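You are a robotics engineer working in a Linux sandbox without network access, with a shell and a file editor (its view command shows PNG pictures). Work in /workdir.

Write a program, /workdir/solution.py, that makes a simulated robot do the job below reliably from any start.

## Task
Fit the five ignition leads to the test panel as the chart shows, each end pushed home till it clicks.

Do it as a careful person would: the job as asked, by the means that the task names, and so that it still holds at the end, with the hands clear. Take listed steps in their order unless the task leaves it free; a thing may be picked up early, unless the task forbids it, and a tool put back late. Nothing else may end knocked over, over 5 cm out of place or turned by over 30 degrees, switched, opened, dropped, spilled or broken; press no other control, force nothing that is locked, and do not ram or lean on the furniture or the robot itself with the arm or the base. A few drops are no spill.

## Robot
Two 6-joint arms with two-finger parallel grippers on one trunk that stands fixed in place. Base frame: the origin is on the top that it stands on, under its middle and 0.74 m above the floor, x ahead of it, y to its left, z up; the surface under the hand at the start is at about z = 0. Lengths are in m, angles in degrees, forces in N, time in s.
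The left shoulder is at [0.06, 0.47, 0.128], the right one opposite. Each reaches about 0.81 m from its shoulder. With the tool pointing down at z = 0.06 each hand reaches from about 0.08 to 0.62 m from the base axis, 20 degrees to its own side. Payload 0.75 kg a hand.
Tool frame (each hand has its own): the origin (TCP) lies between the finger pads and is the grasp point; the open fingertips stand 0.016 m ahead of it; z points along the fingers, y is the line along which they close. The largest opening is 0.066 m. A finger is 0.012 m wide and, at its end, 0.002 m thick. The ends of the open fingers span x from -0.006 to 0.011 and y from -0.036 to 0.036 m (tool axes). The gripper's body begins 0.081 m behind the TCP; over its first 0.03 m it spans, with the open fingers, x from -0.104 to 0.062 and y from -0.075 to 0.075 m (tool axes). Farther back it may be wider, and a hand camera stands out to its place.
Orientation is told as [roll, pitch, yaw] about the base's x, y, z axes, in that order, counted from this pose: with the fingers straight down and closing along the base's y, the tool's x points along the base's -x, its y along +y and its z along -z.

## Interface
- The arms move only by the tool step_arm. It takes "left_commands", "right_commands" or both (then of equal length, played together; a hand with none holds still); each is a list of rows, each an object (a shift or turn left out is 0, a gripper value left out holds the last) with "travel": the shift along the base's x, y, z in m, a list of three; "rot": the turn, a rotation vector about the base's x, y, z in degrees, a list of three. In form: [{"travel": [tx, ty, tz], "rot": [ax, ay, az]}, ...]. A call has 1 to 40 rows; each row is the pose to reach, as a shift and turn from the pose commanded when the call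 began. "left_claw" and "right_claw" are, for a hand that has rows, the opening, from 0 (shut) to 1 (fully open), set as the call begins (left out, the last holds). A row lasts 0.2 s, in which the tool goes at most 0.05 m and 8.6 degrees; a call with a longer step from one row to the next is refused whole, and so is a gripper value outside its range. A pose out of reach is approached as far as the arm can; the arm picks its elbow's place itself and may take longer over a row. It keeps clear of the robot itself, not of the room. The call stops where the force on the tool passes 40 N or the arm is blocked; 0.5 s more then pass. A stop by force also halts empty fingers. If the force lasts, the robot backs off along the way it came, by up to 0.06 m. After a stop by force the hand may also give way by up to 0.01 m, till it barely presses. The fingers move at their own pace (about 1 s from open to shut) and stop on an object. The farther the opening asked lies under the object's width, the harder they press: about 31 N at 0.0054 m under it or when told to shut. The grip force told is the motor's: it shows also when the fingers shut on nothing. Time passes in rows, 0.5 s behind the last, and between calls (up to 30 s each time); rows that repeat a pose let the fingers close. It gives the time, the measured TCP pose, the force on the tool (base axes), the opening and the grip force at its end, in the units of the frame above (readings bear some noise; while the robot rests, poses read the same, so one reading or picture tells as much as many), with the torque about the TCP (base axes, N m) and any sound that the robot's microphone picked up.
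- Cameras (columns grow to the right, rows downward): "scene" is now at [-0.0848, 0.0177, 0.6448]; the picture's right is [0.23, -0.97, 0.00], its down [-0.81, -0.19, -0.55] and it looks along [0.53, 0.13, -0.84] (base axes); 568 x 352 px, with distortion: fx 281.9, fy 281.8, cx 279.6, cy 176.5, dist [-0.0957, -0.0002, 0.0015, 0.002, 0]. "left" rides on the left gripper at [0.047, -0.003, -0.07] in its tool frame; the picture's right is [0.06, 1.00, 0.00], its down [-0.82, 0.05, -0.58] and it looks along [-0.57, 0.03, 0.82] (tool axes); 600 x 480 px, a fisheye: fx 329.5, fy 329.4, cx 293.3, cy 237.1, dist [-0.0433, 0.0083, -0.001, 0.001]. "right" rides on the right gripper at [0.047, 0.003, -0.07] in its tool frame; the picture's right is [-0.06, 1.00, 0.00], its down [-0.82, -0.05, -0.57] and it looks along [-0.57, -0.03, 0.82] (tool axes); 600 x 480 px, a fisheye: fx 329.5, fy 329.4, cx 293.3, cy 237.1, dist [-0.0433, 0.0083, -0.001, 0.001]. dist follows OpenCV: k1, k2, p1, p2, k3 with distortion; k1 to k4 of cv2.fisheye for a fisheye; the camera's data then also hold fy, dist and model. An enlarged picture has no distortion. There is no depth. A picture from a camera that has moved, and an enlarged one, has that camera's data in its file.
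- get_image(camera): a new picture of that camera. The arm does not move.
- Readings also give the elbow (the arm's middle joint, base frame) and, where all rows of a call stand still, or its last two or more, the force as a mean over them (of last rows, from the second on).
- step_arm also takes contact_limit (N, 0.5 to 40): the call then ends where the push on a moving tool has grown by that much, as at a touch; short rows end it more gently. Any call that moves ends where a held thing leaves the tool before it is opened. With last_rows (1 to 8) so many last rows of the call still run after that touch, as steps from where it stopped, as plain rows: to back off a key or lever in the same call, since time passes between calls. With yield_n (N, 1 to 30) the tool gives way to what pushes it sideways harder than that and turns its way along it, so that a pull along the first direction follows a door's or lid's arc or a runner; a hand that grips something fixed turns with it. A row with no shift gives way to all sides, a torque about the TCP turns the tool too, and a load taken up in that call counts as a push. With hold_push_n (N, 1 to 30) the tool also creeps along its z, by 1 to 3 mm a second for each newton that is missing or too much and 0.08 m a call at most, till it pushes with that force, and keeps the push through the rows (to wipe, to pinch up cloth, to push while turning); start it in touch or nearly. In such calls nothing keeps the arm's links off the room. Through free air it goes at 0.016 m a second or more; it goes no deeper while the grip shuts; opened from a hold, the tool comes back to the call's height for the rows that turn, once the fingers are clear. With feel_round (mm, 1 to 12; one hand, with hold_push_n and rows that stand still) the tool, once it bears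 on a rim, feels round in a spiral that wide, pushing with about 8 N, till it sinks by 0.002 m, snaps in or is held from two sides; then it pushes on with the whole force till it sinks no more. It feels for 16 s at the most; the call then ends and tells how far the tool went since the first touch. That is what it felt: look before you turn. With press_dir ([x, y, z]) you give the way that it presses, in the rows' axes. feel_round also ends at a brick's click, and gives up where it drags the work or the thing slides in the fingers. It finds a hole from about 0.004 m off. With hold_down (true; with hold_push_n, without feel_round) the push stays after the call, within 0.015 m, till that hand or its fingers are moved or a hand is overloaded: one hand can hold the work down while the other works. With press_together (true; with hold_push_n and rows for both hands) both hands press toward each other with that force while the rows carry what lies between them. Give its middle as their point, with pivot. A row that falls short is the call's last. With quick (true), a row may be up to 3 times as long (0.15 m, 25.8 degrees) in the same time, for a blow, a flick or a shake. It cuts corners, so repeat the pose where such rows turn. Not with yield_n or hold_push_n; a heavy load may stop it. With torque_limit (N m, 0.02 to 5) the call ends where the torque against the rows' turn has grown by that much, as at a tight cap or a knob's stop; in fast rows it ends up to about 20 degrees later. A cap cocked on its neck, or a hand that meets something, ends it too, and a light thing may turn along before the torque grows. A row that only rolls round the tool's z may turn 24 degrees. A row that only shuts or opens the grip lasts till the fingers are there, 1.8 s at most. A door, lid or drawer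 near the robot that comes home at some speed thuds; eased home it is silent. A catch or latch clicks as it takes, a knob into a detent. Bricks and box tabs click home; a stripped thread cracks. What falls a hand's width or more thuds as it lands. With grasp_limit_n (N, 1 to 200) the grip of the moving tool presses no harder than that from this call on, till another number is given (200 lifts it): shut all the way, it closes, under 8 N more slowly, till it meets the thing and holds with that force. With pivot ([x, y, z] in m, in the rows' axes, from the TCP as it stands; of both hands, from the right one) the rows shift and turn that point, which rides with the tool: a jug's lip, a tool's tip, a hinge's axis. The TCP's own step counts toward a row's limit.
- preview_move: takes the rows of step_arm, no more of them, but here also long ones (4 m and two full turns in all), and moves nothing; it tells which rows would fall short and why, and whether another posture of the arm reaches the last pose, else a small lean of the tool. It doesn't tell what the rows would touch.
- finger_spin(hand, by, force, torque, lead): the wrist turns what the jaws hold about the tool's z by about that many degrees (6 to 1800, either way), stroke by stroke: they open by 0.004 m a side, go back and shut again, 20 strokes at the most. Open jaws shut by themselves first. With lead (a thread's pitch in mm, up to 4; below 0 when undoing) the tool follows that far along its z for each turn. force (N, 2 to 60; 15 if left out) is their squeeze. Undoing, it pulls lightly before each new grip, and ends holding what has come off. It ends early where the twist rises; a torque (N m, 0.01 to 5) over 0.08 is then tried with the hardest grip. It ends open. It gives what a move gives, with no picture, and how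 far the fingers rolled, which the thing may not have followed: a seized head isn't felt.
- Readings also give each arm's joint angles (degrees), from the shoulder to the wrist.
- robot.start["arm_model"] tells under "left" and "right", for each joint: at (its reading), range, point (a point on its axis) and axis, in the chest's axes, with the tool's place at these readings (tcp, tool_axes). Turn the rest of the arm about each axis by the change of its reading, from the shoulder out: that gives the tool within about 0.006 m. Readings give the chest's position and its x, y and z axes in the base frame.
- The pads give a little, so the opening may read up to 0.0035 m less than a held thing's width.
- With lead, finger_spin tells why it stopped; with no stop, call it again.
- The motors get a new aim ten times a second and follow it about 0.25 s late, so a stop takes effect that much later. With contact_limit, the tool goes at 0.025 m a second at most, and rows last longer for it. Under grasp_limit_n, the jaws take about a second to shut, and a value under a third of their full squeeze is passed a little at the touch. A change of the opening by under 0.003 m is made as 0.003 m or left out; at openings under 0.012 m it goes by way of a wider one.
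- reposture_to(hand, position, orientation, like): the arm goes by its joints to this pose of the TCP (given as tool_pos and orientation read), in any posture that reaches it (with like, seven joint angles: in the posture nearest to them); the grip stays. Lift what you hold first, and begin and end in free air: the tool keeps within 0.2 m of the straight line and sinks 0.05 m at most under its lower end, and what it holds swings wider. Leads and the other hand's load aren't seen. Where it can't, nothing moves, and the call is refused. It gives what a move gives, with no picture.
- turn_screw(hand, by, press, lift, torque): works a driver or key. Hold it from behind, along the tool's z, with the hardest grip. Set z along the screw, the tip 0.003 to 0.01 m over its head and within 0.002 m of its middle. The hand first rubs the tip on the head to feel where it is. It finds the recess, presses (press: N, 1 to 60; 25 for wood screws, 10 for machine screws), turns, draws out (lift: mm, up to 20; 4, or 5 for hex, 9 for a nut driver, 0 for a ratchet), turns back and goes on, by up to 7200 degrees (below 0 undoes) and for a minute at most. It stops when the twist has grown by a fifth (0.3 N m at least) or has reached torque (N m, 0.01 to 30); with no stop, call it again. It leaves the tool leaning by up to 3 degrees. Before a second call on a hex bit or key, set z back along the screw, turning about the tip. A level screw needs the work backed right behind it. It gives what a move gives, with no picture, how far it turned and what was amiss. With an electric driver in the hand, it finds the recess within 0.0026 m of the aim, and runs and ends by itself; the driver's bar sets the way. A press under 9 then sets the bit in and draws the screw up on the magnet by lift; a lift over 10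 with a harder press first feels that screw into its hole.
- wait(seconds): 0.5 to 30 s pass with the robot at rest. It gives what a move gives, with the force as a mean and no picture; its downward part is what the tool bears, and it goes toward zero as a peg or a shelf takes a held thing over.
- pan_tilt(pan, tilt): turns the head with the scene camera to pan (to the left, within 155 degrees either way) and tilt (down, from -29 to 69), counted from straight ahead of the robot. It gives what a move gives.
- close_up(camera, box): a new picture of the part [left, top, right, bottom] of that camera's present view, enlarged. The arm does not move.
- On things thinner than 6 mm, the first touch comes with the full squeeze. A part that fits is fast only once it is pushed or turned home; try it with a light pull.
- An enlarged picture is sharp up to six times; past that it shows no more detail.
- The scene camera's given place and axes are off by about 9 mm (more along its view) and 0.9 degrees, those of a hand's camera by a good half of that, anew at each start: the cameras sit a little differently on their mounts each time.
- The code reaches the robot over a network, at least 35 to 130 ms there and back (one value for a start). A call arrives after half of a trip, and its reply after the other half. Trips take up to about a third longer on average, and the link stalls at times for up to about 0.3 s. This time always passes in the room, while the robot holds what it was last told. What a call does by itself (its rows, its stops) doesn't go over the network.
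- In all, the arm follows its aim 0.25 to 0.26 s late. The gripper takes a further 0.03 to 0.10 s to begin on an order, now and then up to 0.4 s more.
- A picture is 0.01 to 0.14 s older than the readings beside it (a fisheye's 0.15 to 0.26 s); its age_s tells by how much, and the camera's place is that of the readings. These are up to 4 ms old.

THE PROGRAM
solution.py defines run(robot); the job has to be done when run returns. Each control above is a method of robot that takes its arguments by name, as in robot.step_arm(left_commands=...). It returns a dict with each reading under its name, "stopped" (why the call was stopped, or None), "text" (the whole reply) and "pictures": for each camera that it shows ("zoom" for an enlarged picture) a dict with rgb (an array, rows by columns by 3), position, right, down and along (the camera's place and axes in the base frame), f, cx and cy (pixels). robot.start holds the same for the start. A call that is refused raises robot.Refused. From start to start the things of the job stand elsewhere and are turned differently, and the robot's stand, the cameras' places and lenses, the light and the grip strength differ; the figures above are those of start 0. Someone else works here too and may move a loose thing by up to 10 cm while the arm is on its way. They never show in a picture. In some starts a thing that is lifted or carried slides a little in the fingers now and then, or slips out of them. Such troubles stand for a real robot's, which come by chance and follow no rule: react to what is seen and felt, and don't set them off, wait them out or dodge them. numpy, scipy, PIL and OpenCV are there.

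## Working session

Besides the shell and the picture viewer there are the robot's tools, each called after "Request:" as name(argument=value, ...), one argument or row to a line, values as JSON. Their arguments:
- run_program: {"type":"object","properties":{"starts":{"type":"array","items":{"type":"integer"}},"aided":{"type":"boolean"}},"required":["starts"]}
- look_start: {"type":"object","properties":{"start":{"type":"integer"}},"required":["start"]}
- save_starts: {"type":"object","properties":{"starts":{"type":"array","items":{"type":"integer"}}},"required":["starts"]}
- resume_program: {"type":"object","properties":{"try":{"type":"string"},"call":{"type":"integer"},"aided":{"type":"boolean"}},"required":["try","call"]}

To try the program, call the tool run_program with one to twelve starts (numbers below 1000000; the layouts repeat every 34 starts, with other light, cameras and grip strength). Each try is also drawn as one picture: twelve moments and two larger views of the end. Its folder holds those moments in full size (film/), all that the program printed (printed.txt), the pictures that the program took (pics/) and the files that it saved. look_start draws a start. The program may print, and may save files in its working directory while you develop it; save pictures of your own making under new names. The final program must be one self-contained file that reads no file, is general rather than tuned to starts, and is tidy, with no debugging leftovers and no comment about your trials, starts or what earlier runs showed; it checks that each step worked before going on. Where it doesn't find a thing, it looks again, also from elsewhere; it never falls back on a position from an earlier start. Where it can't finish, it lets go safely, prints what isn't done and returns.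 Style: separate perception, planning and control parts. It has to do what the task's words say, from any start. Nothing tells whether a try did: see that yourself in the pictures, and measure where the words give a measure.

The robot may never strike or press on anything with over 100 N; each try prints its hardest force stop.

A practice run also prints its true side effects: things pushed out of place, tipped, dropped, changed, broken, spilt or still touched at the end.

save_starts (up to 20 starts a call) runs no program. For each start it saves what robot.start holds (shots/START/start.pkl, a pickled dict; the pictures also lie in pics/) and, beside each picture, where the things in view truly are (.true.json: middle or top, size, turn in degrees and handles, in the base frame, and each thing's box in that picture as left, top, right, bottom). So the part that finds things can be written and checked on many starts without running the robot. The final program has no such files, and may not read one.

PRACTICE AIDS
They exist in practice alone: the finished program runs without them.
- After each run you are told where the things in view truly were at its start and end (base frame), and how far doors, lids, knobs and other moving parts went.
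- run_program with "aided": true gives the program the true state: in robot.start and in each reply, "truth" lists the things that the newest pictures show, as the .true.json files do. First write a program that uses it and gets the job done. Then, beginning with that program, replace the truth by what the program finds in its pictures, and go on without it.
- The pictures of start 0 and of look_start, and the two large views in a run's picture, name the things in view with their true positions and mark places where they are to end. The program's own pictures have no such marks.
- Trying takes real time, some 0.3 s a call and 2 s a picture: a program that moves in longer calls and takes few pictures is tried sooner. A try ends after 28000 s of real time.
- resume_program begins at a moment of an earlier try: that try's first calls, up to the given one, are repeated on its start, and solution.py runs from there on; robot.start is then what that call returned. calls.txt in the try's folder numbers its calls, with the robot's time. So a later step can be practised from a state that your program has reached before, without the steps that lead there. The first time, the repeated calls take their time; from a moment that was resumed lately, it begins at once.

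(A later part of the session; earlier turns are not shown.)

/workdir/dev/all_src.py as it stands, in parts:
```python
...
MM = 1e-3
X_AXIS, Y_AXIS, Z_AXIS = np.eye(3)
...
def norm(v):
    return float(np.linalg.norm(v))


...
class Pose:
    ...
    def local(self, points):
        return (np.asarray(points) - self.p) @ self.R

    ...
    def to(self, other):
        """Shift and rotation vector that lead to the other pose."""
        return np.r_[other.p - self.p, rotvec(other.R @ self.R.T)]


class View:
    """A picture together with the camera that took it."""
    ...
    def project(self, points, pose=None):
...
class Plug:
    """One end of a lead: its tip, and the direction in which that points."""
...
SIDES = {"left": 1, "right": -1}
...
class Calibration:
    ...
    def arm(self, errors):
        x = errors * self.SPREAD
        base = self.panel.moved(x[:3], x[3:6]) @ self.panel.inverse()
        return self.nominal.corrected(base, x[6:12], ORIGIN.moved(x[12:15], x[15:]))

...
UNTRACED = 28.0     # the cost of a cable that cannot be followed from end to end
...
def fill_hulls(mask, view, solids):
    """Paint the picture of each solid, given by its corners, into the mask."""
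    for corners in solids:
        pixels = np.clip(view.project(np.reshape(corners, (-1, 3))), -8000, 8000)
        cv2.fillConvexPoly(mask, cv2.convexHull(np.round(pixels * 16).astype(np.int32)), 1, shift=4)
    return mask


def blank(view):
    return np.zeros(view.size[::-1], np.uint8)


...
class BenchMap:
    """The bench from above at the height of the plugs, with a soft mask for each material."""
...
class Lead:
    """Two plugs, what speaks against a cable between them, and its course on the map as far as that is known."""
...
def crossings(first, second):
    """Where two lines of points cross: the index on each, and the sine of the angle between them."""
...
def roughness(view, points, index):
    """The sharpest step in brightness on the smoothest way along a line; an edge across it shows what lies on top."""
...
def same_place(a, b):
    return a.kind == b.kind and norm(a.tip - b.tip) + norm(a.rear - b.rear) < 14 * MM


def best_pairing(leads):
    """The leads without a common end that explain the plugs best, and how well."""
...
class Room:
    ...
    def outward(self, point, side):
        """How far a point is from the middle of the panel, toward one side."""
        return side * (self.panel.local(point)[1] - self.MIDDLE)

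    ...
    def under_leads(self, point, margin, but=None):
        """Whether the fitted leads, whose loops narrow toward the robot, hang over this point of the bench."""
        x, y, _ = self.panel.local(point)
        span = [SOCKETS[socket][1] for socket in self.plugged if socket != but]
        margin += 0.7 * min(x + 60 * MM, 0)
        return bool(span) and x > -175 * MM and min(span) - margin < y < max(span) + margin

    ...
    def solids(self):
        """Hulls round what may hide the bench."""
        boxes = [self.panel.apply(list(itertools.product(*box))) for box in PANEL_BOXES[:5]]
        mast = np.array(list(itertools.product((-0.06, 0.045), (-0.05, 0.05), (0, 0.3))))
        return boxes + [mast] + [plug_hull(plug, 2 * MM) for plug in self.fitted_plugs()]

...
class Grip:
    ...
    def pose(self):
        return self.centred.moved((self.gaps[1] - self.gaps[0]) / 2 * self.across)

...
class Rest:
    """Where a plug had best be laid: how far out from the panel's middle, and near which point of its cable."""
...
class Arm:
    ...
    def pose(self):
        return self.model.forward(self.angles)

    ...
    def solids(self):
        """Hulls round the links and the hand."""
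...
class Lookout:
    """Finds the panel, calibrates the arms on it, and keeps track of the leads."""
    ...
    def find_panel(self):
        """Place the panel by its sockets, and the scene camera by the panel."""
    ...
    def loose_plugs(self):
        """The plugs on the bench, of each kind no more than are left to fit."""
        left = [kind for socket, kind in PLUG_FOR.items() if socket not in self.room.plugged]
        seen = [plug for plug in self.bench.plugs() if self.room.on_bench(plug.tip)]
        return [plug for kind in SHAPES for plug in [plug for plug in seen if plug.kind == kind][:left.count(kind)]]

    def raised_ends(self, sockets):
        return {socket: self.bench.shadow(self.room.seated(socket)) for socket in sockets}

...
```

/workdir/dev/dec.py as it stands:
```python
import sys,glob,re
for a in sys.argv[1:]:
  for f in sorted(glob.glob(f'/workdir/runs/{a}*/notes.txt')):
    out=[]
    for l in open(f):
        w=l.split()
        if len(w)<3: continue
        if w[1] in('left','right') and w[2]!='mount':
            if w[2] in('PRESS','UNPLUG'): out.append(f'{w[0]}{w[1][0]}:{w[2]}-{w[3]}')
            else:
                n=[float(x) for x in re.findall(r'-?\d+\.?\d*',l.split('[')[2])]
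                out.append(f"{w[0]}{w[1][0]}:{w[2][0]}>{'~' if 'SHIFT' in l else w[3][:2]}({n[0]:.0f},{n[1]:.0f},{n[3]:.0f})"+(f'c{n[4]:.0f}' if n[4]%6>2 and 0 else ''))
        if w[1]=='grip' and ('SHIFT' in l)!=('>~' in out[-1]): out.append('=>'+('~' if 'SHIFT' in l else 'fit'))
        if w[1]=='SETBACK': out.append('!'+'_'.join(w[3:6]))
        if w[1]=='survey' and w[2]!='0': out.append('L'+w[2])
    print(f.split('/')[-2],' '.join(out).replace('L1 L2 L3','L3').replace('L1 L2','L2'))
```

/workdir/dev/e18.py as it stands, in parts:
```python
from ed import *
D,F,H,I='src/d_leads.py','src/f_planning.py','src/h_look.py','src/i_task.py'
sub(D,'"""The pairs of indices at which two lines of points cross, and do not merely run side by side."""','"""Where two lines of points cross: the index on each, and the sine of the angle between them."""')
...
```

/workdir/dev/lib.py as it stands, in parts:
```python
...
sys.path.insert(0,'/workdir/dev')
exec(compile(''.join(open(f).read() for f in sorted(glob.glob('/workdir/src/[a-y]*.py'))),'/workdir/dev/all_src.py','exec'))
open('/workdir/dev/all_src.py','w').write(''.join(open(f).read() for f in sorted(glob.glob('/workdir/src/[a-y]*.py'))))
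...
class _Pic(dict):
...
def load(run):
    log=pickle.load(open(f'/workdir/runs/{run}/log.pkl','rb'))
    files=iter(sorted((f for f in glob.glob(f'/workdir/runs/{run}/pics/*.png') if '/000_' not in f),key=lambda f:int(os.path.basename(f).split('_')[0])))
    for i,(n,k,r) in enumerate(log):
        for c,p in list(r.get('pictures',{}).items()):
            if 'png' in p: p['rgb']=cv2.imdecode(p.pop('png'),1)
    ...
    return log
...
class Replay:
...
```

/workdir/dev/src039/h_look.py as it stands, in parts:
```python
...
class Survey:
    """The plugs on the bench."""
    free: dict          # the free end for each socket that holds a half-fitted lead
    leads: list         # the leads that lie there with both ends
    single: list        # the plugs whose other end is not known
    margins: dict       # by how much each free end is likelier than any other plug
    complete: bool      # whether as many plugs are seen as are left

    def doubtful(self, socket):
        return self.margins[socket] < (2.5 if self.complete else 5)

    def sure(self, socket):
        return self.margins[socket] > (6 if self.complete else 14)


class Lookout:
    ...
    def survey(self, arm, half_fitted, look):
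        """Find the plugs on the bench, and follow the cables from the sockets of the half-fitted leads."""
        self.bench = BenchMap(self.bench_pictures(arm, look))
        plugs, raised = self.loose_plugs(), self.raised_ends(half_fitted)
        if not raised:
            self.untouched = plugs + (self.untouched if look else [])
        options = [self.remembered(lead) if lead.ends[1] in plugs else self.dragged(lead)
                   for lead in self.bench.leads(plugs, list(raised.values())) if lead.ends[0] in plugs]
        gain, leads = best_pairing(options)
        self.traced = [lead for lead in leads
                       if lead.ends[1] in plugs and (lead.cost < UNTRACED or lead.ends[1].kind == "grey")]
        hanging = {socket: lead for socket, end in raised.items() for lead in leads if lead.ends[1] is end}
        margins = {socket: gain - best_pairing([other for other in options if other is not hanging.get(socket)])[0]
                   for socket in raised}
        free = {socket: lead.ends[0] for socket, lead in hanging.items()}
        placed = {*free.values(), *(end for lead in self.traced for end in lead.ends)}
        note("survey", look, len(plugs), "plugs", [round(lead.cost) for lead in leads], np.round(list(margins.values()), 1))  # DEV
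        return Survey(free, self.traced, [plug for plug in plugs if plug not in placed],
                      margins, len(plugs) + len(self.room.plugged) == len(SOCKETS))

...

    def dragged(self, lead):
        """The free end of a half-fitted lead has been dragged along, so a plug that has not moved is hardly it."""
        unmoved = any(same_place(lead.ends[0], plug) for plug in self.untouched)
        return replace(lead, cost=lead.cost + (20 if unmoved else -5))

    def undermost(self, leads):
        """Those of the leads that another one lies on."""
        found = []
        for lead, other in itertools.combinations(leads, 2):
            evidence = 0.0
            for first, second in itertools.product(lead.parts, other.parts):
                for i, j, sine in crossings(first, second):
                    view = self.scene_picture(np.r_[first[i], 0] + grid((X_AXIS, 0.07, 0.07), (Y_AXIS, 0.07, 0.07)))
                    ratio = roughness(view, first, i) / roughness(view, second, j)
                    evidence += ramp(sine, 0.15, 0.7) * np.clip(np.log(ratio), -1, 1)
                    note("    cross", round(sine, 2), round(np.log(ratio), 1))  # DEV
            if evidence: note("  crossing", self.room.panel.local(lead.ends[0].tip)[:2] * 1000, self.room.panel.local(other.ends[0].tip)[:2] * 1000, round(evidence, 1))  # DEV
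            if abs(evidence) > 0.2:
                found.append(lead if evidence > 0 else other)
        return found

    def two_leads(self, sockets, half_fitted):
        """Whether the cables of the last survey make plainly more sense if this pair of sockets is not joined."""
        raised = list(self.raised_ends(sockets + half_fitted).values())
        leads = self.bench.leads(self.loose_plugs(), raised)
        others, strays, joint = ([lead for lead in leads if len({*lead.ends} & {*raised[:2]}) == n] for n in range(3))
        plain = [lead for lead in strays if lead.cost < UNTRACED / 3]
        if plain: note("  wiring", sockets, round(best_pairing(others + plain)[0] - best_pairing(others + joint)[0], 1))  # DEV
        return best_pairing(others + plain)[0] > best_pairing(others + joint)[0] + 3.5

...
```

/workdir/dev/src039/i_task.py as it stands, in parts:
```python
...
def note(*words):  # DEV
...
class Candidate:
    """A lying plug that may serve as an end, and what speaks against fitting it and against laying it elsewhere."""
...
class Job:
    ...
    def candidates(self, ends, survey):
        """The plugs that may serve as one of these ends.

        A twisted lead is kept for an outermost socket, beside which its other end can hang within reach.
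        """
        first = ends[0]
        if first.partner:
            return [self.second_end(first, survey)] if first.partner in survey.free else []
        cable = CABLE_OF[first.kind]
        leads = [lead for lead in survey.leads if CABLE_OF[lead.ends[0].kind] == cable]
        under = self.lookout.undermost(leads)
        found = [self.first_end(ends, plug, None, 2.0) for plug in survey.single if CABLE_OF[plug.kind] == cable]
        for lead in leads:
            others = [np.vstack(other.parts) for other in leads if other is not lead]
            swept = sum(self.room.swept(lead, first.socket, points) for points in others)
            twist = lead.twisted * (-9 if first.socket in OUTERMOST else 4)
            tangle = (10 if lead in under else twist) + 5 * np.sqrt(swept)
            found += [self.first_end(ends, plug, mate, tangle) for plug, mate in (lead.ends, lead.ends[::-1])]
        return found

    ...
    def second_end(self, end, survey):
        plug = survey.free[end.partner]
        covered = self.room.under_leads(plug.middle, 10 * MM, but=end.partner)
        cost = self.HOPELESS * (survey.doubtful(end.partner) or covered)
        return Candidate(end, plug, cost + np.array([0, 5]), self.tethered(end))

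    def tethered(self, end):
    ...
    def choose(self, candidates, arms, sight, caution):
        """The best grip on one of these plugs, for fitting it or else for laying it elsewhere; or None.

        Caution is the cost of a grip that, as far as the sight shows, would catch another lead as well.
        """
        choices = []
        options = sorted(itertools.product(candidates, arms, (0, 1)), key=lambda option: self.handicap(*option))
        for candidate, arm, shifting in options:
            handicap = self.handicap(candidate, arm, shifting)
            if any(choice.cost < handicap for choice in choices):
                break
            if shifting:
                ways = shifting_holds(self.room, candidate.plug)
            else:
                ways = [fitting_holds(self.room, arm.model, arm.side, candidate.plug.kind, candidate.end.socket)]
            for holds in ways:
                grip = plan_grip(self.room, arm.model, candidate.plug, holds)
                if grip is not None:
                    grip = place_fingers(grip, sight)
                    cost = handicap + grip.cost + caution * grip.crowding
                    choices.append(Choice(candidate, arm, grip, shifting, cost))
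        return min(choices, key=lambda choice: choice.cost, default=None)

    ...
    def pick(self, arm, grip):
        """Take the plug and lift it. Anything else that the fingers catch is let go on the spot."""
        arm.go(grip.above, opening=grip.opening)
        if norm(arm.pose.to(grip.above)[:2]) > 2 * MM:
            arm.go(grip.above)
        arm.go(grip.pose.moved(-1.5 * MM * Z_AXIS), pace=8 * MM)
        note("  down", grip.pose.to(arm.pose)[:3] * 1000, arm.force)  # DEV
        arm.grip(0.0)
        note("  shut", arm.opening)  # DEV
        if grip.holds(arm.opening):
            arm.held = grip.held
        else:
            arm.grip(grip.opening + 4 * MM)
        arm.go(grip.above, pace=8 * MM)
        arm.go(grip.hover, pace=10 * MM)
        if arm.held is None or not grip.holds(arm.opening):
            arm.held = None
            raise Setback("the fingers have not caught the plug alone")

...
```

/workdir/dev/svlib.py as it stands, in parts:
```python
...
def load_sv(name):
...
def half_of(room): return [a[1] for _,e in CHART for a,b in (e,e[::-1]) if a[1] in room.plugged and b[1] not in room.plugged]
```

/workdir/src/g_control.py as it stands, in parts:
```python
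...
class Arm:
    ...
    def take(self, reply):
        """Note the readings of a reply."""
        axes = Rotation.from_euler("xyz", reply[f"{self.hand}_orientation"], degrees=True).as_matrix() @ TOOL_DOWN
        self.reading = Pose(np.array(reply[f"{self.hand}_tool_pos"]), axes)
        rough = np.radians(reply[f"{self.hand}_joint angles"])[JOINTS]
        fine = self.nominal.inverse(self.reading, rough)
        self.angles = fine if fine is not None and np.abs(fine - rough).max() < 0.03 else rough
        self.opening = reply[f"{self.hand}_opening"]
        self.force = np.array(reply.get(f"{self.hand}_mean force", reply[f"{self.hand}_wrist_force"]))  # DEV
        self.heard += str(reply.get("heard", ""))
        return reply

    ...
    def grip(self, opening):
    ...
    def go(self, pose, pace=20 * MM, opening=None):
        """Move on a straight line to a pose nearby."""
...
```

```bash
cd /workdir && wc -l dev/ov?.py dev/svlib.py dev/svcache.py dev/jump.py dev/resume.py; cat dev/jump.sh dev/jump.py | head -60; cat dev/svlib.py | head -40; ls dev/sv | wc -l
```

```text
  20 dev/ov1.py
  24 dev/ov2.py
  13 dev/ov3.py
  10 dev/ov4.py
   9 dev/svlib.py
  14 dev/svcache.py
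  11 dev/jump.py
  27 dev/resume.py
 128 total
#!/bin/bash
# jump.sh RUN CALL "plugged"
cd /workdir; echo "RESUME=('$1',$2); JUMP=('$1',$2,'$3')" > dev/_j.py; dev/build.sh logproxy resume jump _j


_prepare=Job.prepare
def _prep(self):
    """replay the logged calibration, then go on live from the resumed moment with a given set of fitted plugs"""
    run,call,plugged=JUMP
    R=_P._r; _prepare(self); R.i=R.stop
    for arm in self.arms.values():
        arm.take([r for n,k,r in R.log[:call+1] if n=='step_arm'][-1]); arm.aim=arm.angles; arm.slack=np.zeros(6)
    self.room.plugged=set(plugged.split())
Job.prepare=_prep
import sys; sys.path.insert(0,'/workdir/dev')
from lib import *
import lib
def load_sv(name):
    d=pickle.load(open(f'/workdir/dev/sv/{name}.pkl','rb'))
    P=[(View(lib._Pic(pic),Pose(p,R)),cv2.imdecode(h,0)) for pic,p,R,h in d['pics']]
    room=Room(Pose(*d['panel'])); room.plugged=set(d['plugged'])
    return P,room,d['look']
def half_of(room): return [a[1] for _,e in CHART for a,b in (e,e[::-1]) if a[1] in room.plugged and b[1] not in room.plugged]
1135
```

```bash
cd /workdir && cat dev/svcache.py dev/ov2.py dev/resume.py; ls dev/sv | cut -c1-3 | sort | uniq -c | tr '\n' ' '; ls dev/sv | head -3; cat dev/mw2.py | head -30
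```

```text
from svlib import *
import time
names=sorted(os.path.basename(f)[:-4] for f in glob.glob('/workdir/dev/sv/*.pkl'))
k,n=int(sys.argv[1]),int(sys.argv[2])
for name in names[k::n]:
    out=f'/workdir/dev/svc/{name}.pkl'
    if os.path.exists(out): continue
    P,room,look=load_sv(name); B=BenchMap(P)
    plugs=[p for p in B.plugs() if BENCH_SIDES[0] < room.panel.local(p.tip)[1] < BENCH_SIDES[1]]
    half=half_of(room)
    done=[s for s in room.plugged if room.plugged[s]!='grey' and s not in half][-2:] if not half else []
    raised={s:B.shadow(room.seated(room.plugged[s],s),P) for s in half+done}
    options=B.leads(plugs,list(raised.values()))
    pickle.dump(dict(plugs=plugs,raised=raised,half=half,done=done,options=options,look=look,panel=room.panel,plugged=room.plugged),open(out,'wb'))
from tl import *
out=pickle.load(open('/workdir/dev/ov1.pkl','rb'))
def roughness(view,path,k,half=3):
    stretch=path[max(k-half,0):k+half+2]
    t=np.linspace(-1,1,len(stretch)); fit=np.polyfit(t,stretch,2)
    tt=np.linspace(-1,1,10*len(stretch))[:,None]
    pts=np.polyval(fit,tt); nrm=unit(np.gradient(pts,axis=0))[:,::-1]*[1,-1]
    lines=pts+np.arange(-2.5,2.6,0.5)[:,None,None]*MM*nrm
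    px=view.project(np.pad(lines,((0,0),(0,0),(0,1)),constant_values=7*MM))
    prof=sample(log_value(view),px)
    g=np.abs(prof[:,3:]-prof[:,:-3]).max(1)
    return g.min(),np.sort(g)[2],px[g.argmin()]
ims=[];lab=[]
for s in STARTS:
    P,room,Z=load_tiles(s)
    for pa,pb,i,j in out[s]:
        spot=pa[0][i]; v=min(Z,key=lambda z:norm(z[0]-spot))[1]
        ra,rb=roughness(v,pa[0],i),roughness(v,pb[0],j)
        c=v.project(np.r_[spot,0.007]).astype(int); H=55;S=2
        im=cv2.resize(np.pad(v.rgb[:,:,::-1],((H,H),(H,H),(0,0)))[c[1]:c[1]+2*H,c[0]:c[0]+2*H],None,fx=S,fy=S,interpolation=cv2.INTER_CUBIC)
        dots(im,(ra[2][[0,1,2,-3,-2,-1]]-c+H)*S,(255,0,0),2); dots(im,(rb[2][[0,1,2,-3,-2,-1]]-c+H)*S,(0,255,0),2)
        pl=lambda p,k:'P' if k<p[1]+1 or k>=len(p[0])-p[2]-2 else ''
        ims.append(im); lab.append(f'{s} b{ra[0]*100:.0f}{pl(pa,i)} g{rb[0]*100:.0f}{pl(pb,j)}')
montage(ims,7,'/workdir/view/m1.png',1.0,lab)


import glob as _glob
class _Pic(dict):
    def __missing__(s,k):
        if k=='rgb': return np.ascontiguousarray(cv2.imread(s['file'])[:,:,::-1])
        raise KeyError(k)
class _Switch(BaseException): pass
class _Resumed:
    """replays a logged run up to a call, then goes on with the robot"""
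    def __init__(s,robot,run,stop):
        s._r=robot; s.Refused=robot.Refused; s.i=0; s.stop=stop
        s.log=_pickle.load(open(f'/workdir/runs/{run}/log.pkl','rb'))
        files=iter(sorted(f for f in _glob.glob(f'/workdir/runs/{run}/pics/*.png') if '/000_' not in f))
        for i,(n,k,r) in enumerate(s.log[:stop+1]):
            for c,p in list(r.get('pictures',{}).items()):
                r['pictures'][c]=_Pic(p,file=next(files) if i else f'/workdir/runs/{run}/pics/000_{c}.png')
        s.start=s.log[0][2]
    def __getattr__(s,name):
        def f(**k):
            if s.i>=s.stop: return getattr(s._r,name)(**k)
            s.i+=1; n,kk,r=s.log[s.i]
            assert n==name,('diverged',s.i,n,name)
            return r
        return f
_run2=run
def run(robot): _run2(_Resumed(robot,*RESUME))
    388 031     228 032     182 033     254 034      39 036      44 hov 031_start114_031.pkl
031_start114_060.pkl
031_start114_091.pkl
import pickle,sys,numpy as np,collections
D={}
for k in '012': D.update(pickle.load(open(f'/tmp/mw{k}.pkl','rb')))
ORDER=[('2','blue'),('4','green'),('1','white'),('3','yellow')]
def best(L):
    if not L: return 0.0,[]
    e=L[0][0][0]; opts=[best([l for l in L if e not in l[0]])]
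    for l in L:
        if e in l[0]:
            g,r=best([o for o in L if not set(o[0])&set(l[0])]); opts.append((g+31-l[1],[l]+r))
    return max(opts,key=lambda o:o[0])
SP=int(sys.argv[1]); rows=[]; own=collections.defaultdict(list)
for n,d in sorted(D.items()):
    P=d['plugged']; done=[p for p in ORDER if set(p)<=P]
    if not done: continue
    last=done[-1]; half=[s for p in ORDER for s in p if s in P and not set(p)<=P]
    ok={*last,*half,*(k for k in d['kinds'] if k[0]=='p')}
    L=[(k,c[SP][0] if isinstance(c,list) else c) for k,c in d['C'].items() if set(k)<=ok]
    c1,ln=next(c[SP] for k,c in d['C'].items() if set(k)==set(last))
    g0,l0=best([l for l in L if not set(l[0])&set(last)]); g0+=31-c1
    g1,l1=best([l for l in L if set(l[0])!=set(last)])
    call=int(n.split('_')[-1]); bad=last==('1','white') and (n.startswith('034_start156') or n.startswith('036'))
    own[last,bad].append((c1,ln))
    rows.append((n,d['look'],bad,round(g1-g0,1),c1,l0,l1))
for k,v in own.items(): v=np.array(v); print(k,len(v),np.percentile(v[:,0],[5,25,50,75,90,97]),np.percentile(v[v[:,1]>0,1],[5,50,95]) if (v[:,1]>0).any() else '')
print('bad',[(r[0][-3:],r[1],r[3],r[4]) for r in rows if r[2] and r[1]==0])
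print('bad later looks',np.percentile([r[3] for r in rows if r[2] and r[1]],[0,10,25,50,75]))
for r in rows:
    if not r[2] and r[3]>(0 if r[1]==0 else 8): print(r[0],r[1],r[3],r[4],[l[1] for l in r[5]],r[6])
```

```bash
cd /workdir && cat > dev/rd1.py <<'P'
from svlib import *
names=sorted(os.path.basename(f)[:-4] for f in glob.glob('/workdir/dev/sv/03[1-4]*.pkl'))
k=int(sys.argv[1]); out={}
def pk(p): return (p.kind,p.tip,p.axis)
for name in names[k::2]:
    P,room,look=load_sv(name)
    if look or len(room.plugged)>=9: continue
    L=Lookout(None,{}); L.room=room; L.bench=B=BenchMap(P)
    half=half_of(room); plugs=L.loose_plugs(); raised=L.raised_ends(half)
    options=[l for l in B.leads(plugs,list(raised.values())) if l.ends[0] in plugs]
    g,leads=best_pairing(options)
    out[name]=dict(plugs=[pk(p) for p in plugs],half=half,plugged=room.plugged,leads=[([pk(e) for e in l.ends],l.cost,l.course,l.ends[1] not in plugs) for l in leads])
pickle.dump(out,open(f'/tmp/rd{k}.pkl','wb'))
P
export OMP_NUM_THREADS=1 OPENBLAS_NUM_THREADS=1; cd dev; time (python rd1.py 0 & python rd1.py 1; wait)
```

```text
real	6m58.286s
user	13m11.603s
sys	0m4.075s
```

```bash
cd /workdir && cat > dev/rd2.py <<'P'
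from svlib import *
D={}
for k in '01': D.update(pickle.load(open(f'/tmp/rd{k}.pkl','rb')))
names=sorted(D); n=0; sel=[]
def plugs(d): return [Plug(*p) for p in d['plugs']]
def moved(lead,d): return [int(1000*min([norm(e.middle-p.middle) for p in plugs(d) if p.kind==e.kind] or [0.999])) for e in lead.ends]
for a,b,c in zip(names,names[1:],names[2:]):
    d=D[b]
    if len(d['half'])!=1 or a[:-4]!=c[:-4]: continue
    n+=1
    leads=[(Lead(tuple(Plug(*e) for e in l[0]),l[1],l[2]),l[3]) for l in d['leads']]
    for h in [l for l,x in leads if x]:
        for l in [l for l,x in leads if not x and l.cost<UNTRACED]:
            cr=[(i,j,int(p),int(q)) for i,A in enumerate(h.parts) for j,B in enumerate(l.parts) for p,q,s in crossings(A,B)]
            m1=moved(l,D[c])
            if cr or max(m1)>40: print(b,int(b.split('start')[1][:-4])%34,d['half'],'before',moved(l,D[a]),'after',m1,len(D[c]['plugged'])-len(d['plugged']),cr); sel.append(b)
print(n)
P
cd dev; python rd2.py | cut -c1-170
```

```text
031_start114_138 12 ['green'] before [3, 10] after [7, 7] 1 [(0, 2, 7, 35)]
031_start114_270 12 ['1'] before [0, 0] after [1, 39] 1 [(0, 2, 6, 59), (2, 2, 11, 24)]
031_start117_115 15 ['green'] before [0, 0] after [0, 0] 1 [(2, 2, 32, 40), (2, 2, 32, 41), (2, 2, 35, 37), (2, 2, 35, 38), (2, 2, 36, 36), (2, 2, 39, 33), (2, 2, 42, 30)
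031_start117_246 15 ['1'] before [2, 5] after [2, 1] 1 [(2, 2, 0, 69), (2, 2, 2, 7)]
031_start47_121 13 ['green'] before [0, 0] after [0, 0] 1 [(2, 2, 14, 70), (2, 2, 32, 21)]
031_start58_273 24 ['1'] before [0, 0] after [999, 999] 1 []
031_start60_059 26 ['2'] before [0, 0] after [0, 0] 1 [(2, 2, 10, 46), (2, 2, 12, 43)]
031_start60_119 26 ['green'] before [0, 0] after [2, 0] 0 [(0, 2, 7, 23), (2, 2, 12, 44)]
031_start60_135 26 ['green'] before [2, 0] after [0, 0] 1 [(2, 2, 0, 21), (2, 2, 14, 47)]
031_start60_265 26 ['1'] before [0, 0] after [0, 0] 1 [(2, 2, 55, 32), (2, 2, 58, 29), (2, 2, 68, 18), (2, 2, 71, 16)]
031_start61_064 27 ['2'] before [21, 28] after [128, 145] 1 [(2, 2, 6, 25), (2, 2, 18, 38)]
031_start63_063 29 ['2'] before [105, 42] after [169, 68] 1 [(2, 2, 23, 4)]
031_start63_122 29 ['2'] before [124, 88] after [24, 115] 1 [(2, 2, 2, 0), (2, 2, 7, 5), (2, 2, 23, 20)]
031_start63_454 29 ['1'] before [0, 0] after [0, 1] 1 [(0, 2, 7, 69), (2, 2, 5, 12)]
031_start65_133 31 ['green'] before [233, 0] after [233, 0] 1 []
031_start65_133 31 ['green'] before [0, 0] after [4, 0] 1 [(2, 2, 8, 13), (2, 2, 10, 14), (2, 2, 16, 20)]
031_start65_279 31 ['1'] before [232, 0] after [0, 0] 1 [(2, 2, 73, 28), (2, 2, 77, 23)]
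031_start88_266 20 ['1'] before [155, 165] after [999, 14] 1 [(2, 2, 37, 69), (2, 2, 45, 8)]
032_start104_075 2 ['2'] before [0, 0] after [0, 3] 1 [(0, 2, 6, 68), (2, 2, 10, 8)]
032_start37_119 3 ['green'] before [0, 0] after [0, 0] 1 [(2, 2, 21, 61), (2, 2, 35, 26)]
032_start43_158 9 ['green'] before [0, 0] after [0, 0] 1 [(2, 2, 11, 74), (2, 2, 25, 14)]
032_start64_148 30 ['green'] before [0, 8] after [0, 3] 1 [(0, 2, 7, 72), (2, 2, 7, 8)]
032_start66_111 32 ['green'] before [0, 0] after [0, 0] 1 [(2, 2, 8, 72), (2, 2, 23, 18)]
032_start86_117 18 ['green'] before [0, 0] after [0, 0] 1 [(0, 2, 7, 32), (2, 2, 5, 38)]
032_start86_244 18 ['1'] before [161, 173] after [13, 10] -1 [(2, 2, 28, 23), (2, 2, 41, 46)]
032_start86_315 18 ['1'] before [55, 29] after [10, 11] -1 [(2, 2, 49, 38), (2, 2, 54, 43)]
032_start86_394 18 ['1'] before [13, 6] after [62, 37] 1 [(0, 2, 4, 3), (2, 2, 17, 54), (2, 2, 43, 38), (2, 2, 51, 47)]
032_start92_108 24 ['2'] before [286, 0] after [1, 0] 1 [(2, 1, 10, 5), (2, 2, 20, 0)]
032_start94_115 26 ['green'] before [0, 0] after [1, 0] 1 [(0, 2, 6, 25), (2, 2, 10, 44)]
032_start94_225 26 ['1'] before [0, 0] after [0, 0] 1 [(2, 2, 59, 27), (2, 2, 67, 18)]
032_start96_063 28 ['2'] before [3, 5] after [0, 2] 1 [(0, 2, 5, 56), (2, 2, 7, 20)]
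032_start96_120 28 ['green'] before [0, 2] after [0, 0] 1 [(0, 2, 6, 47), (2, 2, 4, 41)]
032_start97_088 29 ['2'] before [0, 0] after [0, 0] 0 [(0, 2, 5, 51), (2, 2, 7, 24)]
033_start120_119 18 ['green'] before [1, 1] after [0, 0] 1 [(0, 2, 7, 31), (2, 2, 5, 38)]
033_start120_246 18 ['1'] before [62, 79] after [40, 37] -1 [(2, 2, 34, 30), (2, 2, 41, 38), (2, 2, 42, 38), (2, 2, 42, 39), (2, 2, 50, 46), (2, 2, 53, 49)]
033_start120_356 18 ['1'] before [3, 14] after [7, 4] -1 [(2, 2, 33, 30), (2, 2, 38, 36), (2, 2, 46, 43), (2, 2, 50, 47), (2, 2, 55, 51), (2, 2, 57, 54)]
033_start120_423 18 ['1'] before [0, 1] after [49, 65] 1 [(2, 2, 33, 32), (2, 2, 38, 38), (2, 2, 45, 44), (2, 2, 56, 55)]
033_start126_067 24 ['2'] before [6, 0] after [1, 1] 1 [(2, 2, 21, 0)]
033_start129_068 27 ['2'] before [40, 91] after [23, 34] 1 [(2, 2, 10, 54), (2, 2, 24, 27), (2, 2, 43, 35), (2, 2, 56, 21)]
033_start130_062 28 ['2'] before [3, 4] after [0, 0] 1 [(0, 2, 6, 56), (2, 2, 7, 19)]
033_start131_083 29 ['2'] before [0, 0] after [1, 0] 0 [(0, 2, 5, 50), (2, 2, 7, 24)]
033_start133_130 31 ['green'] before [0, 0] after [0, 0] 0 [(2, 2, 11, 64), (2, 2, 13, 62), (2, 2, 17, 58)]
033_start133_138 31 ['green'] before [0, 0] after [0, 0] 0 [(2, 2, 6, 68), (2, 2, 7, 68), (2, 2, 15, 59), (2, 2, 18, 56), (2, 2, 18, 57)]
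033_start133_146 31 ['green'] before [0, 0] after [44, 4] -1 [(2, 2, 10, 65), (2, 2, 12, 62), (2, 2, 15, 59)]
033_start133_293 31 ['green'] before [0, 0] after [0, 0] 1 [(0, 2, 7, 63)]
033_start138_074 2 ['2'] before [0, 0] after [0, 2] 1 [(0, 2, 6, 69), (2, 2, 10, 8)]
033_start148_325 12 ['1'] before [0, 0] after [0, 0] 0 [(0, 2, 6, 60), (2, 2, 12, 25)]
033_start160_354 24 ['2'] before [0, 0] after [224, 514] 1 []
033_start160_408 24 ['2'] before [1, 0] after [74, 38] 1 []
033_start160_458 24 ['2'] before [0, 0] after [197, 95] 1 []
033_start160_542 24 ['2'] before [2, 0] after [999, 38] 1 []
034_start154_115 18 ['green'] before [0, 0] after [2, 0] 1 [(0, 2, 7, 31), (2, 2, 5, 37)]
034_start154_245 18 ['1'] before [140, 127] after [19, 22] -1 [(2, 2, 25, 45)]
034_start156_233 20 ['1'] before [163, 194] after [109, 99] 1 [(2, 2, 41, 69), (2, 2, 51, 11)]
034_start163_064 27 ['2'] before [61, 111] after [8, 15] 1 [(2, 2, 8, 60), (2, 2, 20, 20), (2, 2, 41, 33), (2, 2, 53, 21)]
034_start165_085 29 ['2'] before [0, 0] after [0, 0] 0 [(0, 2, 4, 50), (2, 2, 7, 24)]
034_start167_130 31 ['green'] before [0, 0] after [0, 0] 1 [(2, 2, 9, 63), (2, 2, 12, 60), (2, 2, 13, 60)]
034_start172_076 2 ['2'] before [0, 0] after [0, 1] 1 [(0, 2, 6, 67), (2, 2, 10, 8)]
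034_start182_065 12 ['2'] before [0, 1] after [0, 0] 0 [(0, 2, 6, 60), (2, 2, 9, 23)]
034_start185_114 15 ['green'] before [0, 0] after [0, 0] 1 [(2, 2, 40, 31), (2, 2, 63, 69)]
034_start188_121 18 ['green'] before [0, 0] after [2, 0] 1 [(0, 2, 7, 31), (2, 2, 3, 36)]
034_start188_248 18 ['1'] before [158, 173] after [13, 8] -1 [(2, 2, 27, 53), (2, 2, 41, 29)]
034_start188_336 18 ['1'] before [88, 80] after [121, 115] 1 [(2, 2, 24, 39), (2, 2, 29, 33)]
034_start228_084 24 ['2'] before [284, 1] after [2, 0] 1 [(2, 1, 10, 5), (2, 2, 19, 0)]
231
```

```bash
cd /workdir && python dev/svp.py 3 031_start61:64 033_start129:68 034_start163:64 031_start63:63 031_start88:266 034_start156:233 032_start86:244 033_start120:246 034_start154:245; python dev/dec.py 039_start324 038_start326 034_start163
```

```text
039_start324 [33]l:b>2(-8,203,21) [63]l:o>bl(-10,269,25) [95]r:o>gr(-20,-261,-15) [121]r:b>4(-67,-249,-55) [154]r:g>~(102,-188,3) [170]r:g>co(29,-184,8) [195]r:g>mi(-60,-248,-48) [223]l:b>1(172,420,17) L3 [265]l:UNPLUG-1 [291]l:o>~(67,296,12) [315]l:b>1(-55,460,32) L3 [358]l:o>wh(-201,220,-161) !plug_is_no L3 [382]l:o>wh(-202,219,-161) !plug_is_no L3 [406]l:o>wh(-201,220,-161) !plug_is_no L3 [430]l:UNPLUG-1 [458]l:b>1(-30,404,-40) L3 [500]l:o>wh(33,368,22) [537]l:o>~(-88,332,59) [558]l:b>3(-105,410,90) =>~ L3 [590]l:b>3(-140,365,85) =>~ [608]l:b>3(-55,357,46) [641]l:o>ye(-108,225,72)
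038_start326 [34]l:b>2(1,235,2) [62]l:o>bl(-26,286,32) [89]r:o>gr(39,-255,2) [115]r:b>4(-48,-217,-52) [156]l:PRESS-4 [172]r:g>co(50,-171,-26) [198]r:g>mi(-38,-211,-37) [227]l:b>1(123,340,-33) L1 [259]l:o>wh(-76,423,55) [283]l:b>3(-74,399,106) [311]l:o>ye(-229,263,159)
034_start163 [36]l:b>2(96,388,19) L3 [78]l:o>bl(-126,328,94) [110]r:o>gr(-65,-279,-30) [136]r:b>4(-118,-239,-68) [170]r:g>co(140,-165,18) [201]r:g>mi(-24,-200,-29) [226]l:b>1(11,264,38) [256]l:o>wh(-53,310,47) [288]l:b>3(165,500,27) [316]l:o>ye(-128,304,72)
```

View /workdir/view/m1.png

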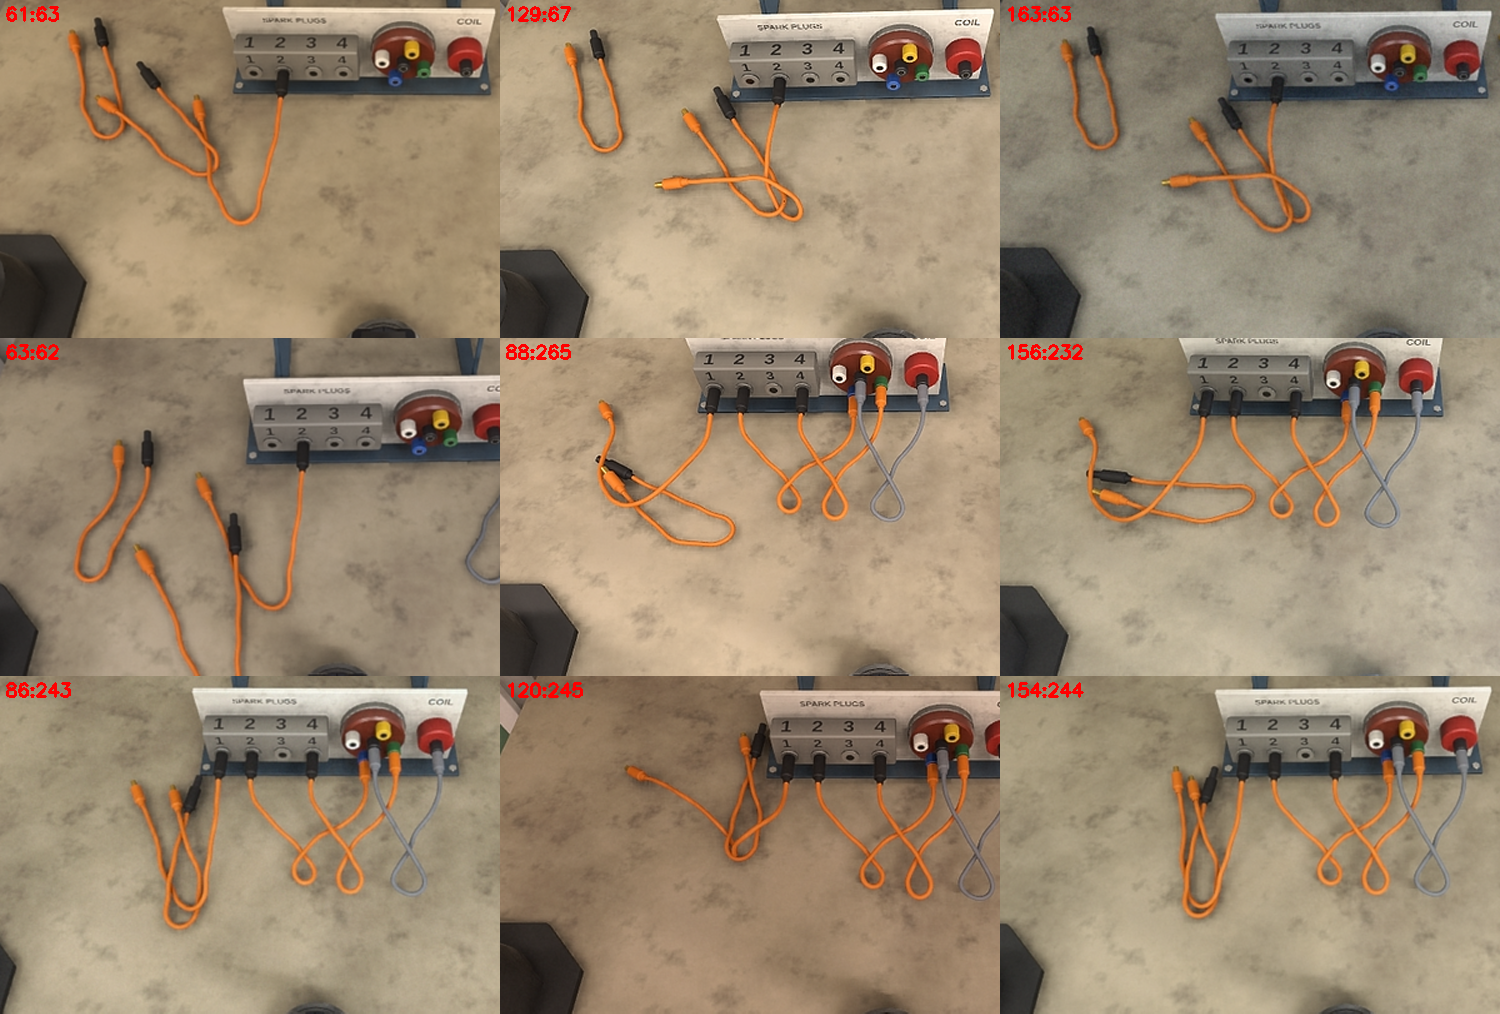

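```bash
cd /workdir && cat > dev/cx1.py <<'P'
from svlib import *
# first survey of each logged run: the crossings with the picture that was taken of each
out=[]
runs=sorted(os.path.basename(os.path.dirname(f)) for f in glob.glob('/workdir/runs/0[34]*/log.pkl') if os.path.basename(os.path.dirname(f))[:3] in('032','033','034','038','039','041'))
for run in runs[int(sys.argv[1])::2]:
    notes=open(f'/workdir/runs/{run}/notes.txt').read().splitlines()
    first=[k for k,l in enumerate(notes) if ' survey ' in l][0]
    if ' cross ' not in notes[first+1]: continue
    i=int(notes[first].split()[0][1:-1]); R=Replay(run); R.i=2
    L=Lookout(R,{}); L.find_panel(); log=R.log
    views=[View(log[j][2]['pictures']['zoom'],L.scene.pose) for j in(i-1,i)]
    L.bench=B=BenchMap([(v,fill_hulls(blank(v),v,L.room.solids())) for v in views])
    leads=[l for l in best_pairing(B.leads(L.loose_plugs(),[]))[1] if l.ends[0].kind!='grey']
    leads.sort(key=lambda l:round(l.ends[0].tip[1]*3+l.ends[0].tip[0],2))
    Z=[]; j=i+1
    while log[j][0]=='close_up': p=log[j][2]['pictures']['zoom']; Z.append(dict(p)); j+=1
    for (a,la),(b,lb) in itertools.combinations(enumerate(leads),2):
        for (pa,A),(pb,Bp) in itertools.product(enumerate(la.parts),enumerate(lb.parts)):
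            for p,q,s in crossings(A,Bp):
                def off(z): v=View(lib._Pic(z),L.scene.pose); return norm(v.project(np.r_[A[p],0.007])-v.size/2)
                z=min(Z,key=off)
                out.append(dict(run=run,lay=int(run.split('start')[1])%34,pair=(a,b),parts=(pa,pb),A=A,B=Bp,i=p,j=q,s=s,pic=z,pose=(L.scene.pose.p,L.scene.pose.R),at=L.room.panel.local(np.r_[A[p],0])[:2]))
pickle.dump(out,open(f'/workdir/dev/cx{sys.argv[1]}.pkl','wb'))
P
cat > dev/cx2.py <<'P'
from svlib import *
import collections
D=pickle.load(open('cx0.pkl','rb'))+pickle.load(open('cx1.pkl','rb'))
G=collections.defaultdict(lambda:collections.defaultdict(list))
for d in D:
    v=View(lib._Pic(d['pic']),Pose(*d['pose']))
    r=np.log(roughness(v,d['A'],d['i'])/roughness(v,d['B'],d['j']))
    G[d['lay'],d['pair']][d['run']].append(('bo'[min(d['parts'])] if min(d['parts'])<2 else '')+f"{r:.1f}/{d['s']*10:.0f}")
for k in sorted(G): print(k,' | '.join(' '.join(v) for v in G[k].values()))
P
export OMP_NUM_THREADS=1 OPENBLAS_NUM_THREADS=1; cd dev; (python cx1.py 0 >/dev/null & python cx1.py 1 > /dev/null; wait); python cx2.py
```

```text
(4, (1, 2)) o-0.6/4
(5, (2, 3)) -2.6/8 -1.6/9
(12, (1, 3)) -1.8/5 | -1.6/4 | -1.6/4
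(12, (2, 3)) 2.9/3 1.1/3 | 3.8/5 1.6/3 | 0.2/1 0.7/2
(13, (1, 2)) 1.7/6 -0.0/6
(14, (2, 3)) o-0.7/3 -1.6/7 -3.1/10
(18, (2, 3)) 1.8/8 -1.5/5 | 2.0/8 -1.4/5 | 1.4/8 -1.1/5 | 1.7/9 -1.2/6 | 1.7/9 -1.1/5
(20, (2, 3)) -3.7/10 -2.5/10 | -3.4/10 -1.8/10 | -3.4/10 -1.6/10
(24, (1, 2)) 3.0/9 0.3/6 | 2.1/8 0.2/6 | 2.1/6 0.2/5 | 2.5/8 0.3/5 | o1.1/6 2.1/9 | 2.0/8 0.4/6 | 2.4/8 0.5/5
(24, (2, 3)) -3.3/2 -3.9/4 | -2.1/3 -2.5/3 | -0.5/0 -2.9/2 | -2.3/2 -3.2/3 | -3.0/1 -3.3/2 | -2.7/1 -0.6/0
(26, (1, 2)) -1.7/9
(27, (1, 2)) 1.6/10 -1.5/9 1.5/10 0.2/8
(27, (2, 3)) o-0.7/6
(28, (1, 2)) o1.6/8 0.7/4 1.0/5 1.7/10 | o1.5/9 1.3/3 0.8/4 2.0/10
(29, (1, 2)) o1.2/5 1.9/6 -0.5/6 | o1.2/6 1.7/7 0.5/7 | o0.2/4 1.6/6 -1.1/6 | o0.1/4 1.7/6 0.1/7 | o0.4/5 1.5/8 0.1/6 | o0.1/3 1.2/7 -0.3/5
(29, (1, 3)) -0.4/7 1.0/5 | 0.3/7 0.8/5 | -0.0/7 -0.1/3 | -0.3/4 -0.2/3 | -0.7/5 0.1/2
(29, (2, 3)) o-0.0/1
```

```bash
cd /workdir && cat dev/ed.py && python - <<'P'
import sys; sys.path.insert(0,'dev')
def sub(f,a,b):
    p='/workdir/src/'+f; t=open(p).read(); assert t.count(a)==1,(f,a,t.count(a)); open(p,'w').write(t.replace(a,b))
sub('h_look.py',"np.clip(np.log(ratio), -1, 1)","np.clip(np.log(ratio), -2, 2)")
sub('h_look.py',"    free: dict          # the free end for each socket that holds a half-fitted lead\n","    hanging: dict       # each half-fitted lead, with its free end first, by the socket that holds it\n")
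sub('h_look.py','''        free = {socket: lead.ends[0] for socket, lead in hanging.items()}
        placed = {*free.values(), *(end for lead in self.traced for end in lead.ends)}
''','''        placed = {end for lead in [*hanging.values(), *self.traced] for end in lead.ends}
''')
sub('h_look.py',"return Survey(free, ","return Survey(hanging, ")
sub('h_look.py','''    def dragged(self, lead):
        """The free end of a half-fitted lead has been dragged along, so a plug that has not moved is hardly it."""
        unmoved = any(same_place(lead.ends[0], plug) for plug in self.untouched)
        return replace(lead, cost=lead.cost + (20 if unmoved else -5))
''','''    def has_moved(self, plug):
        return not any(same_place(plug, other) for other in self.untouched)

    def dragged(self, lead):
        """The free end of a half-fitted lead has been dragged along, so a plug that has not moved is hardly it."""
        return replace(lead, cost=lead.cost + (-5 if self.has_moved(lead.ends[0]) else 20))
''')
sub('h_look.py','''    def two_leads(self''','''    def riders(self, hanging, leads):
        """Those of the leads that have been dragged along on top of a half-fitted one."""
        moved = [lead for lead in leads if any(map(self.has_moved, lead.ends))]
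        return [lead for lead in moved if hanging in self.undermost([hanging, lead])]

    def two_leads(self''')
sub('i_task.py',"            return [self.second_end(first, survey)] if first.partner in survey.free else []\n","            return self.second_end(first, survey) if first.partner in survey.hanging else []\n")
sub('i_task.py','''        plug = survey.free[end.partner]
        covered = self.room.under_leads(plug.middle, 10 * MM, but=end.partner)
        cost = self.HOPELESS * (survey.doubtful(end.partner) or covered)
        return Candidate(end, plug, cost + np.array([0, 5]), self.tethered(end))
''','''        """The free end of a half-fitted lead. That would loop round a lead that rides on it, so such is towed off."""
        lead, side = survey.hanging[end.partner], SIDES[end.hand]
        covered = self.room.under_leads(lead.ends[0].middle, 10 * MM, but=end.partner)
        cost = self.HOPELESS * (survey.doubtful(end.partner) or covered)
        found = [Candidate(end, lead.ends[0], cost + np.array([0, 5]), self.tethered(end))]
        for rider in [] if cost else self.lookout.riders(lead, survey.leads):
            outer = max(rider.ends, key=lambda plug: self.room.outward(plug.middle, side))
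            rest = Rest(self.room.outward(outer.middle, side) + 0.2)
            found.append(Candidate(end, outer, np.array([np.inf, -4]), rest))
        return found
''')
sub('i_task.py',"            if any(choice.cost < handicap for choice in choices):\n","            if handicap >= min((choice.cost for choice in choices), default=np.inf):\n")
sub('g_control.py','''        self.force = np.array(reply.get(f"{self.hand}_mean force", reply[f"{self.hand}_wrist_force"]))  # DEV\n''','''        self.force = np.array(reply.get(f"{self.hand}_mean force", reply[f"{self.hand}_wrist_force"]))\n''')
sub('i_task.py','''        arm.grip(0.0)
        note("  shut"''','''        if grip.roll and arm.force[2] > 15:     # one fingertip bearing on the bench would drag the hand aside
            arm.go(arm.pose.moved(2 * MM * Z_AXIS))
            note("  eased", grip.pose.to(arm.pose)[:3] * 1000, arm.force)  # DEV
        arm.grip(0.0)
        note("  shut"''')
P
grep -n "\.free" src/*.py; python - <<'P'
import pickle
log=pickle.load(open('/workdir/runs/041_start335/log.pkl','rb'))
print([(i,log[i][0]) for i in range(60,70)])
P
sed -n 62,68p runs/041_start335/calls.txt; dev/jump.sh 041_start335 64 "2"; python dev/names.py
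```

```text
def sub(path,old,new):
    s=open(path).read(); assert s.count(old)==1,(path,old[:60],s.count(old)); open(path,'w').write(s.replace(old,new))
def cut(path,a,b,new):
    s=open(path).read(); i=s.index(a); j=s.index(b,i+1) if b else len(s); open(path,'w').write(s[:i]+new+s[j:])
[(60, 'step_arm'), (61, 'step_arm'), (62, 'step_arm'), (63, 'step_arm'), (64, 'step_arm'), (65, 'close_up'), (66, 'close_up'), (67, 'close_up'), (68, 'step_arm'), (69, 'close_up')]
62 99.9 s step_arm
63 101.8 s step_arm
64 108.5 s step_arm
65 108.6 s close_up
66 108.8 s close_up
67 108.9 s close_up
68 116.4 s step_arm
2481 solution.py
undefined set()
unused ['kk']
long [(2436, 148)]
```

```bash
cd /workdir && sed -i 's/np.array(reply.get(f"{self.hand}_mean force", reply\[f"{self.hand}_wrist_force"\]))/np.array(reply[f"{self.hand}_wrist_force"])/' src/g_control.py && grep -n "self.force =" src/g_control.py && dev/jump.sh 041_start335 64 "2"
```

```text
46:        self.force = np.array(reply[f"{self.hand}_wrist_force"])
2481 solution.py
```

Request:
resume_program(
  try="041_start335",
  call=64,
)

```text
start 335: the program ran to its end; ended at 1506 s after 786 calls; force stops 0; side effects: none; picture: runs/042_start335/film.png
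truly, at the start (base frame, m): orange plug lead middle [0.234, 0.24, 0.007]; orange tower plug middle [0.349, 0.201, 0.007], turned -118.0 degrees; spark plug boot middle [0.332, 0.164, 0.008], turned -118.0 degrees; orange plug lead middle [0.104, 0.292, 0.005]; orange tower plug middle [0.227, 0.282, 0.008], turned -104.0 degrees; spark plug boot middle [0.215, 0.243, 0.009], turned -103.0 degrees; orange plug lead middle [0.251, 0.306, 0.004]; orange tower plug middle [0.365, 0.317, 0.008], turned -80.0 degrees; spark plug boot middle [0.372, 0.276, 0.009], turned -80.0 degrees; orange plug lead middle [0.274, -0.446, 0.003]; orange tower plug middle [0.383, -0.389, 0.008], turned -72.0 degrees; spark plug boot middle [0.396, -0.429, 0.009], turned -72.0 degrees; grey coil lead middle [0.238, -0.227, 0.003]; grey tower plug middle [0.351, -0.272, 0.008], turned -121.0 degrees; grey tower plug middle [0.329, -0.307, 0.008], turned -121.0 degrees
truly, at the end (base frame, m): orange plug lead middle [0.224, -0.028, 0.042]; orange tower plug middle [0.324, -0.114, 0.049], turned -92.0 degrees; spark plug boot middle [0.328, 0.043, 0.062], turned -89.0 degrees; orange plug lead middle [0.221, -0.069, 0.08]; orange tower plug middle [0.324, -0.135, 0.107], turned 108.0 degrees; spark plug boot middle [0.328, 0.001, 0.062], turned -89.0 degrees; orange plug lead middle [0.23, -0.01, 0.057]; orange tower plug middle [0.324, -0.095, 0.088], turned -92.0 degrees; spark plug boot middle [0.328, 0.085, 0.062], turned -89.0 degrees; orange plug lead middle [0.217, -0.094, 0.047]; orange tower plug middle [0.324, -0.154, 0.067], turned -91.0 degrees; spark plug boot middle [0.328, -0.041, 0.062], turned -89.0 degrees; grey coil lead middle [0.214, -0.164, 0.054]; grey tower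 plug middle [0.324, -0.213, 0.07], turned -91.0 degrees; grey tower plug middle [0.324, -0.125, 0.078], turned -89.0 degrees; short shaft middle [0.27, -0.767, 0.046], turned -90.0 degrees
All five leads are fitted.
real 1805 s, in calls 1657 s, cpu 153 s
```

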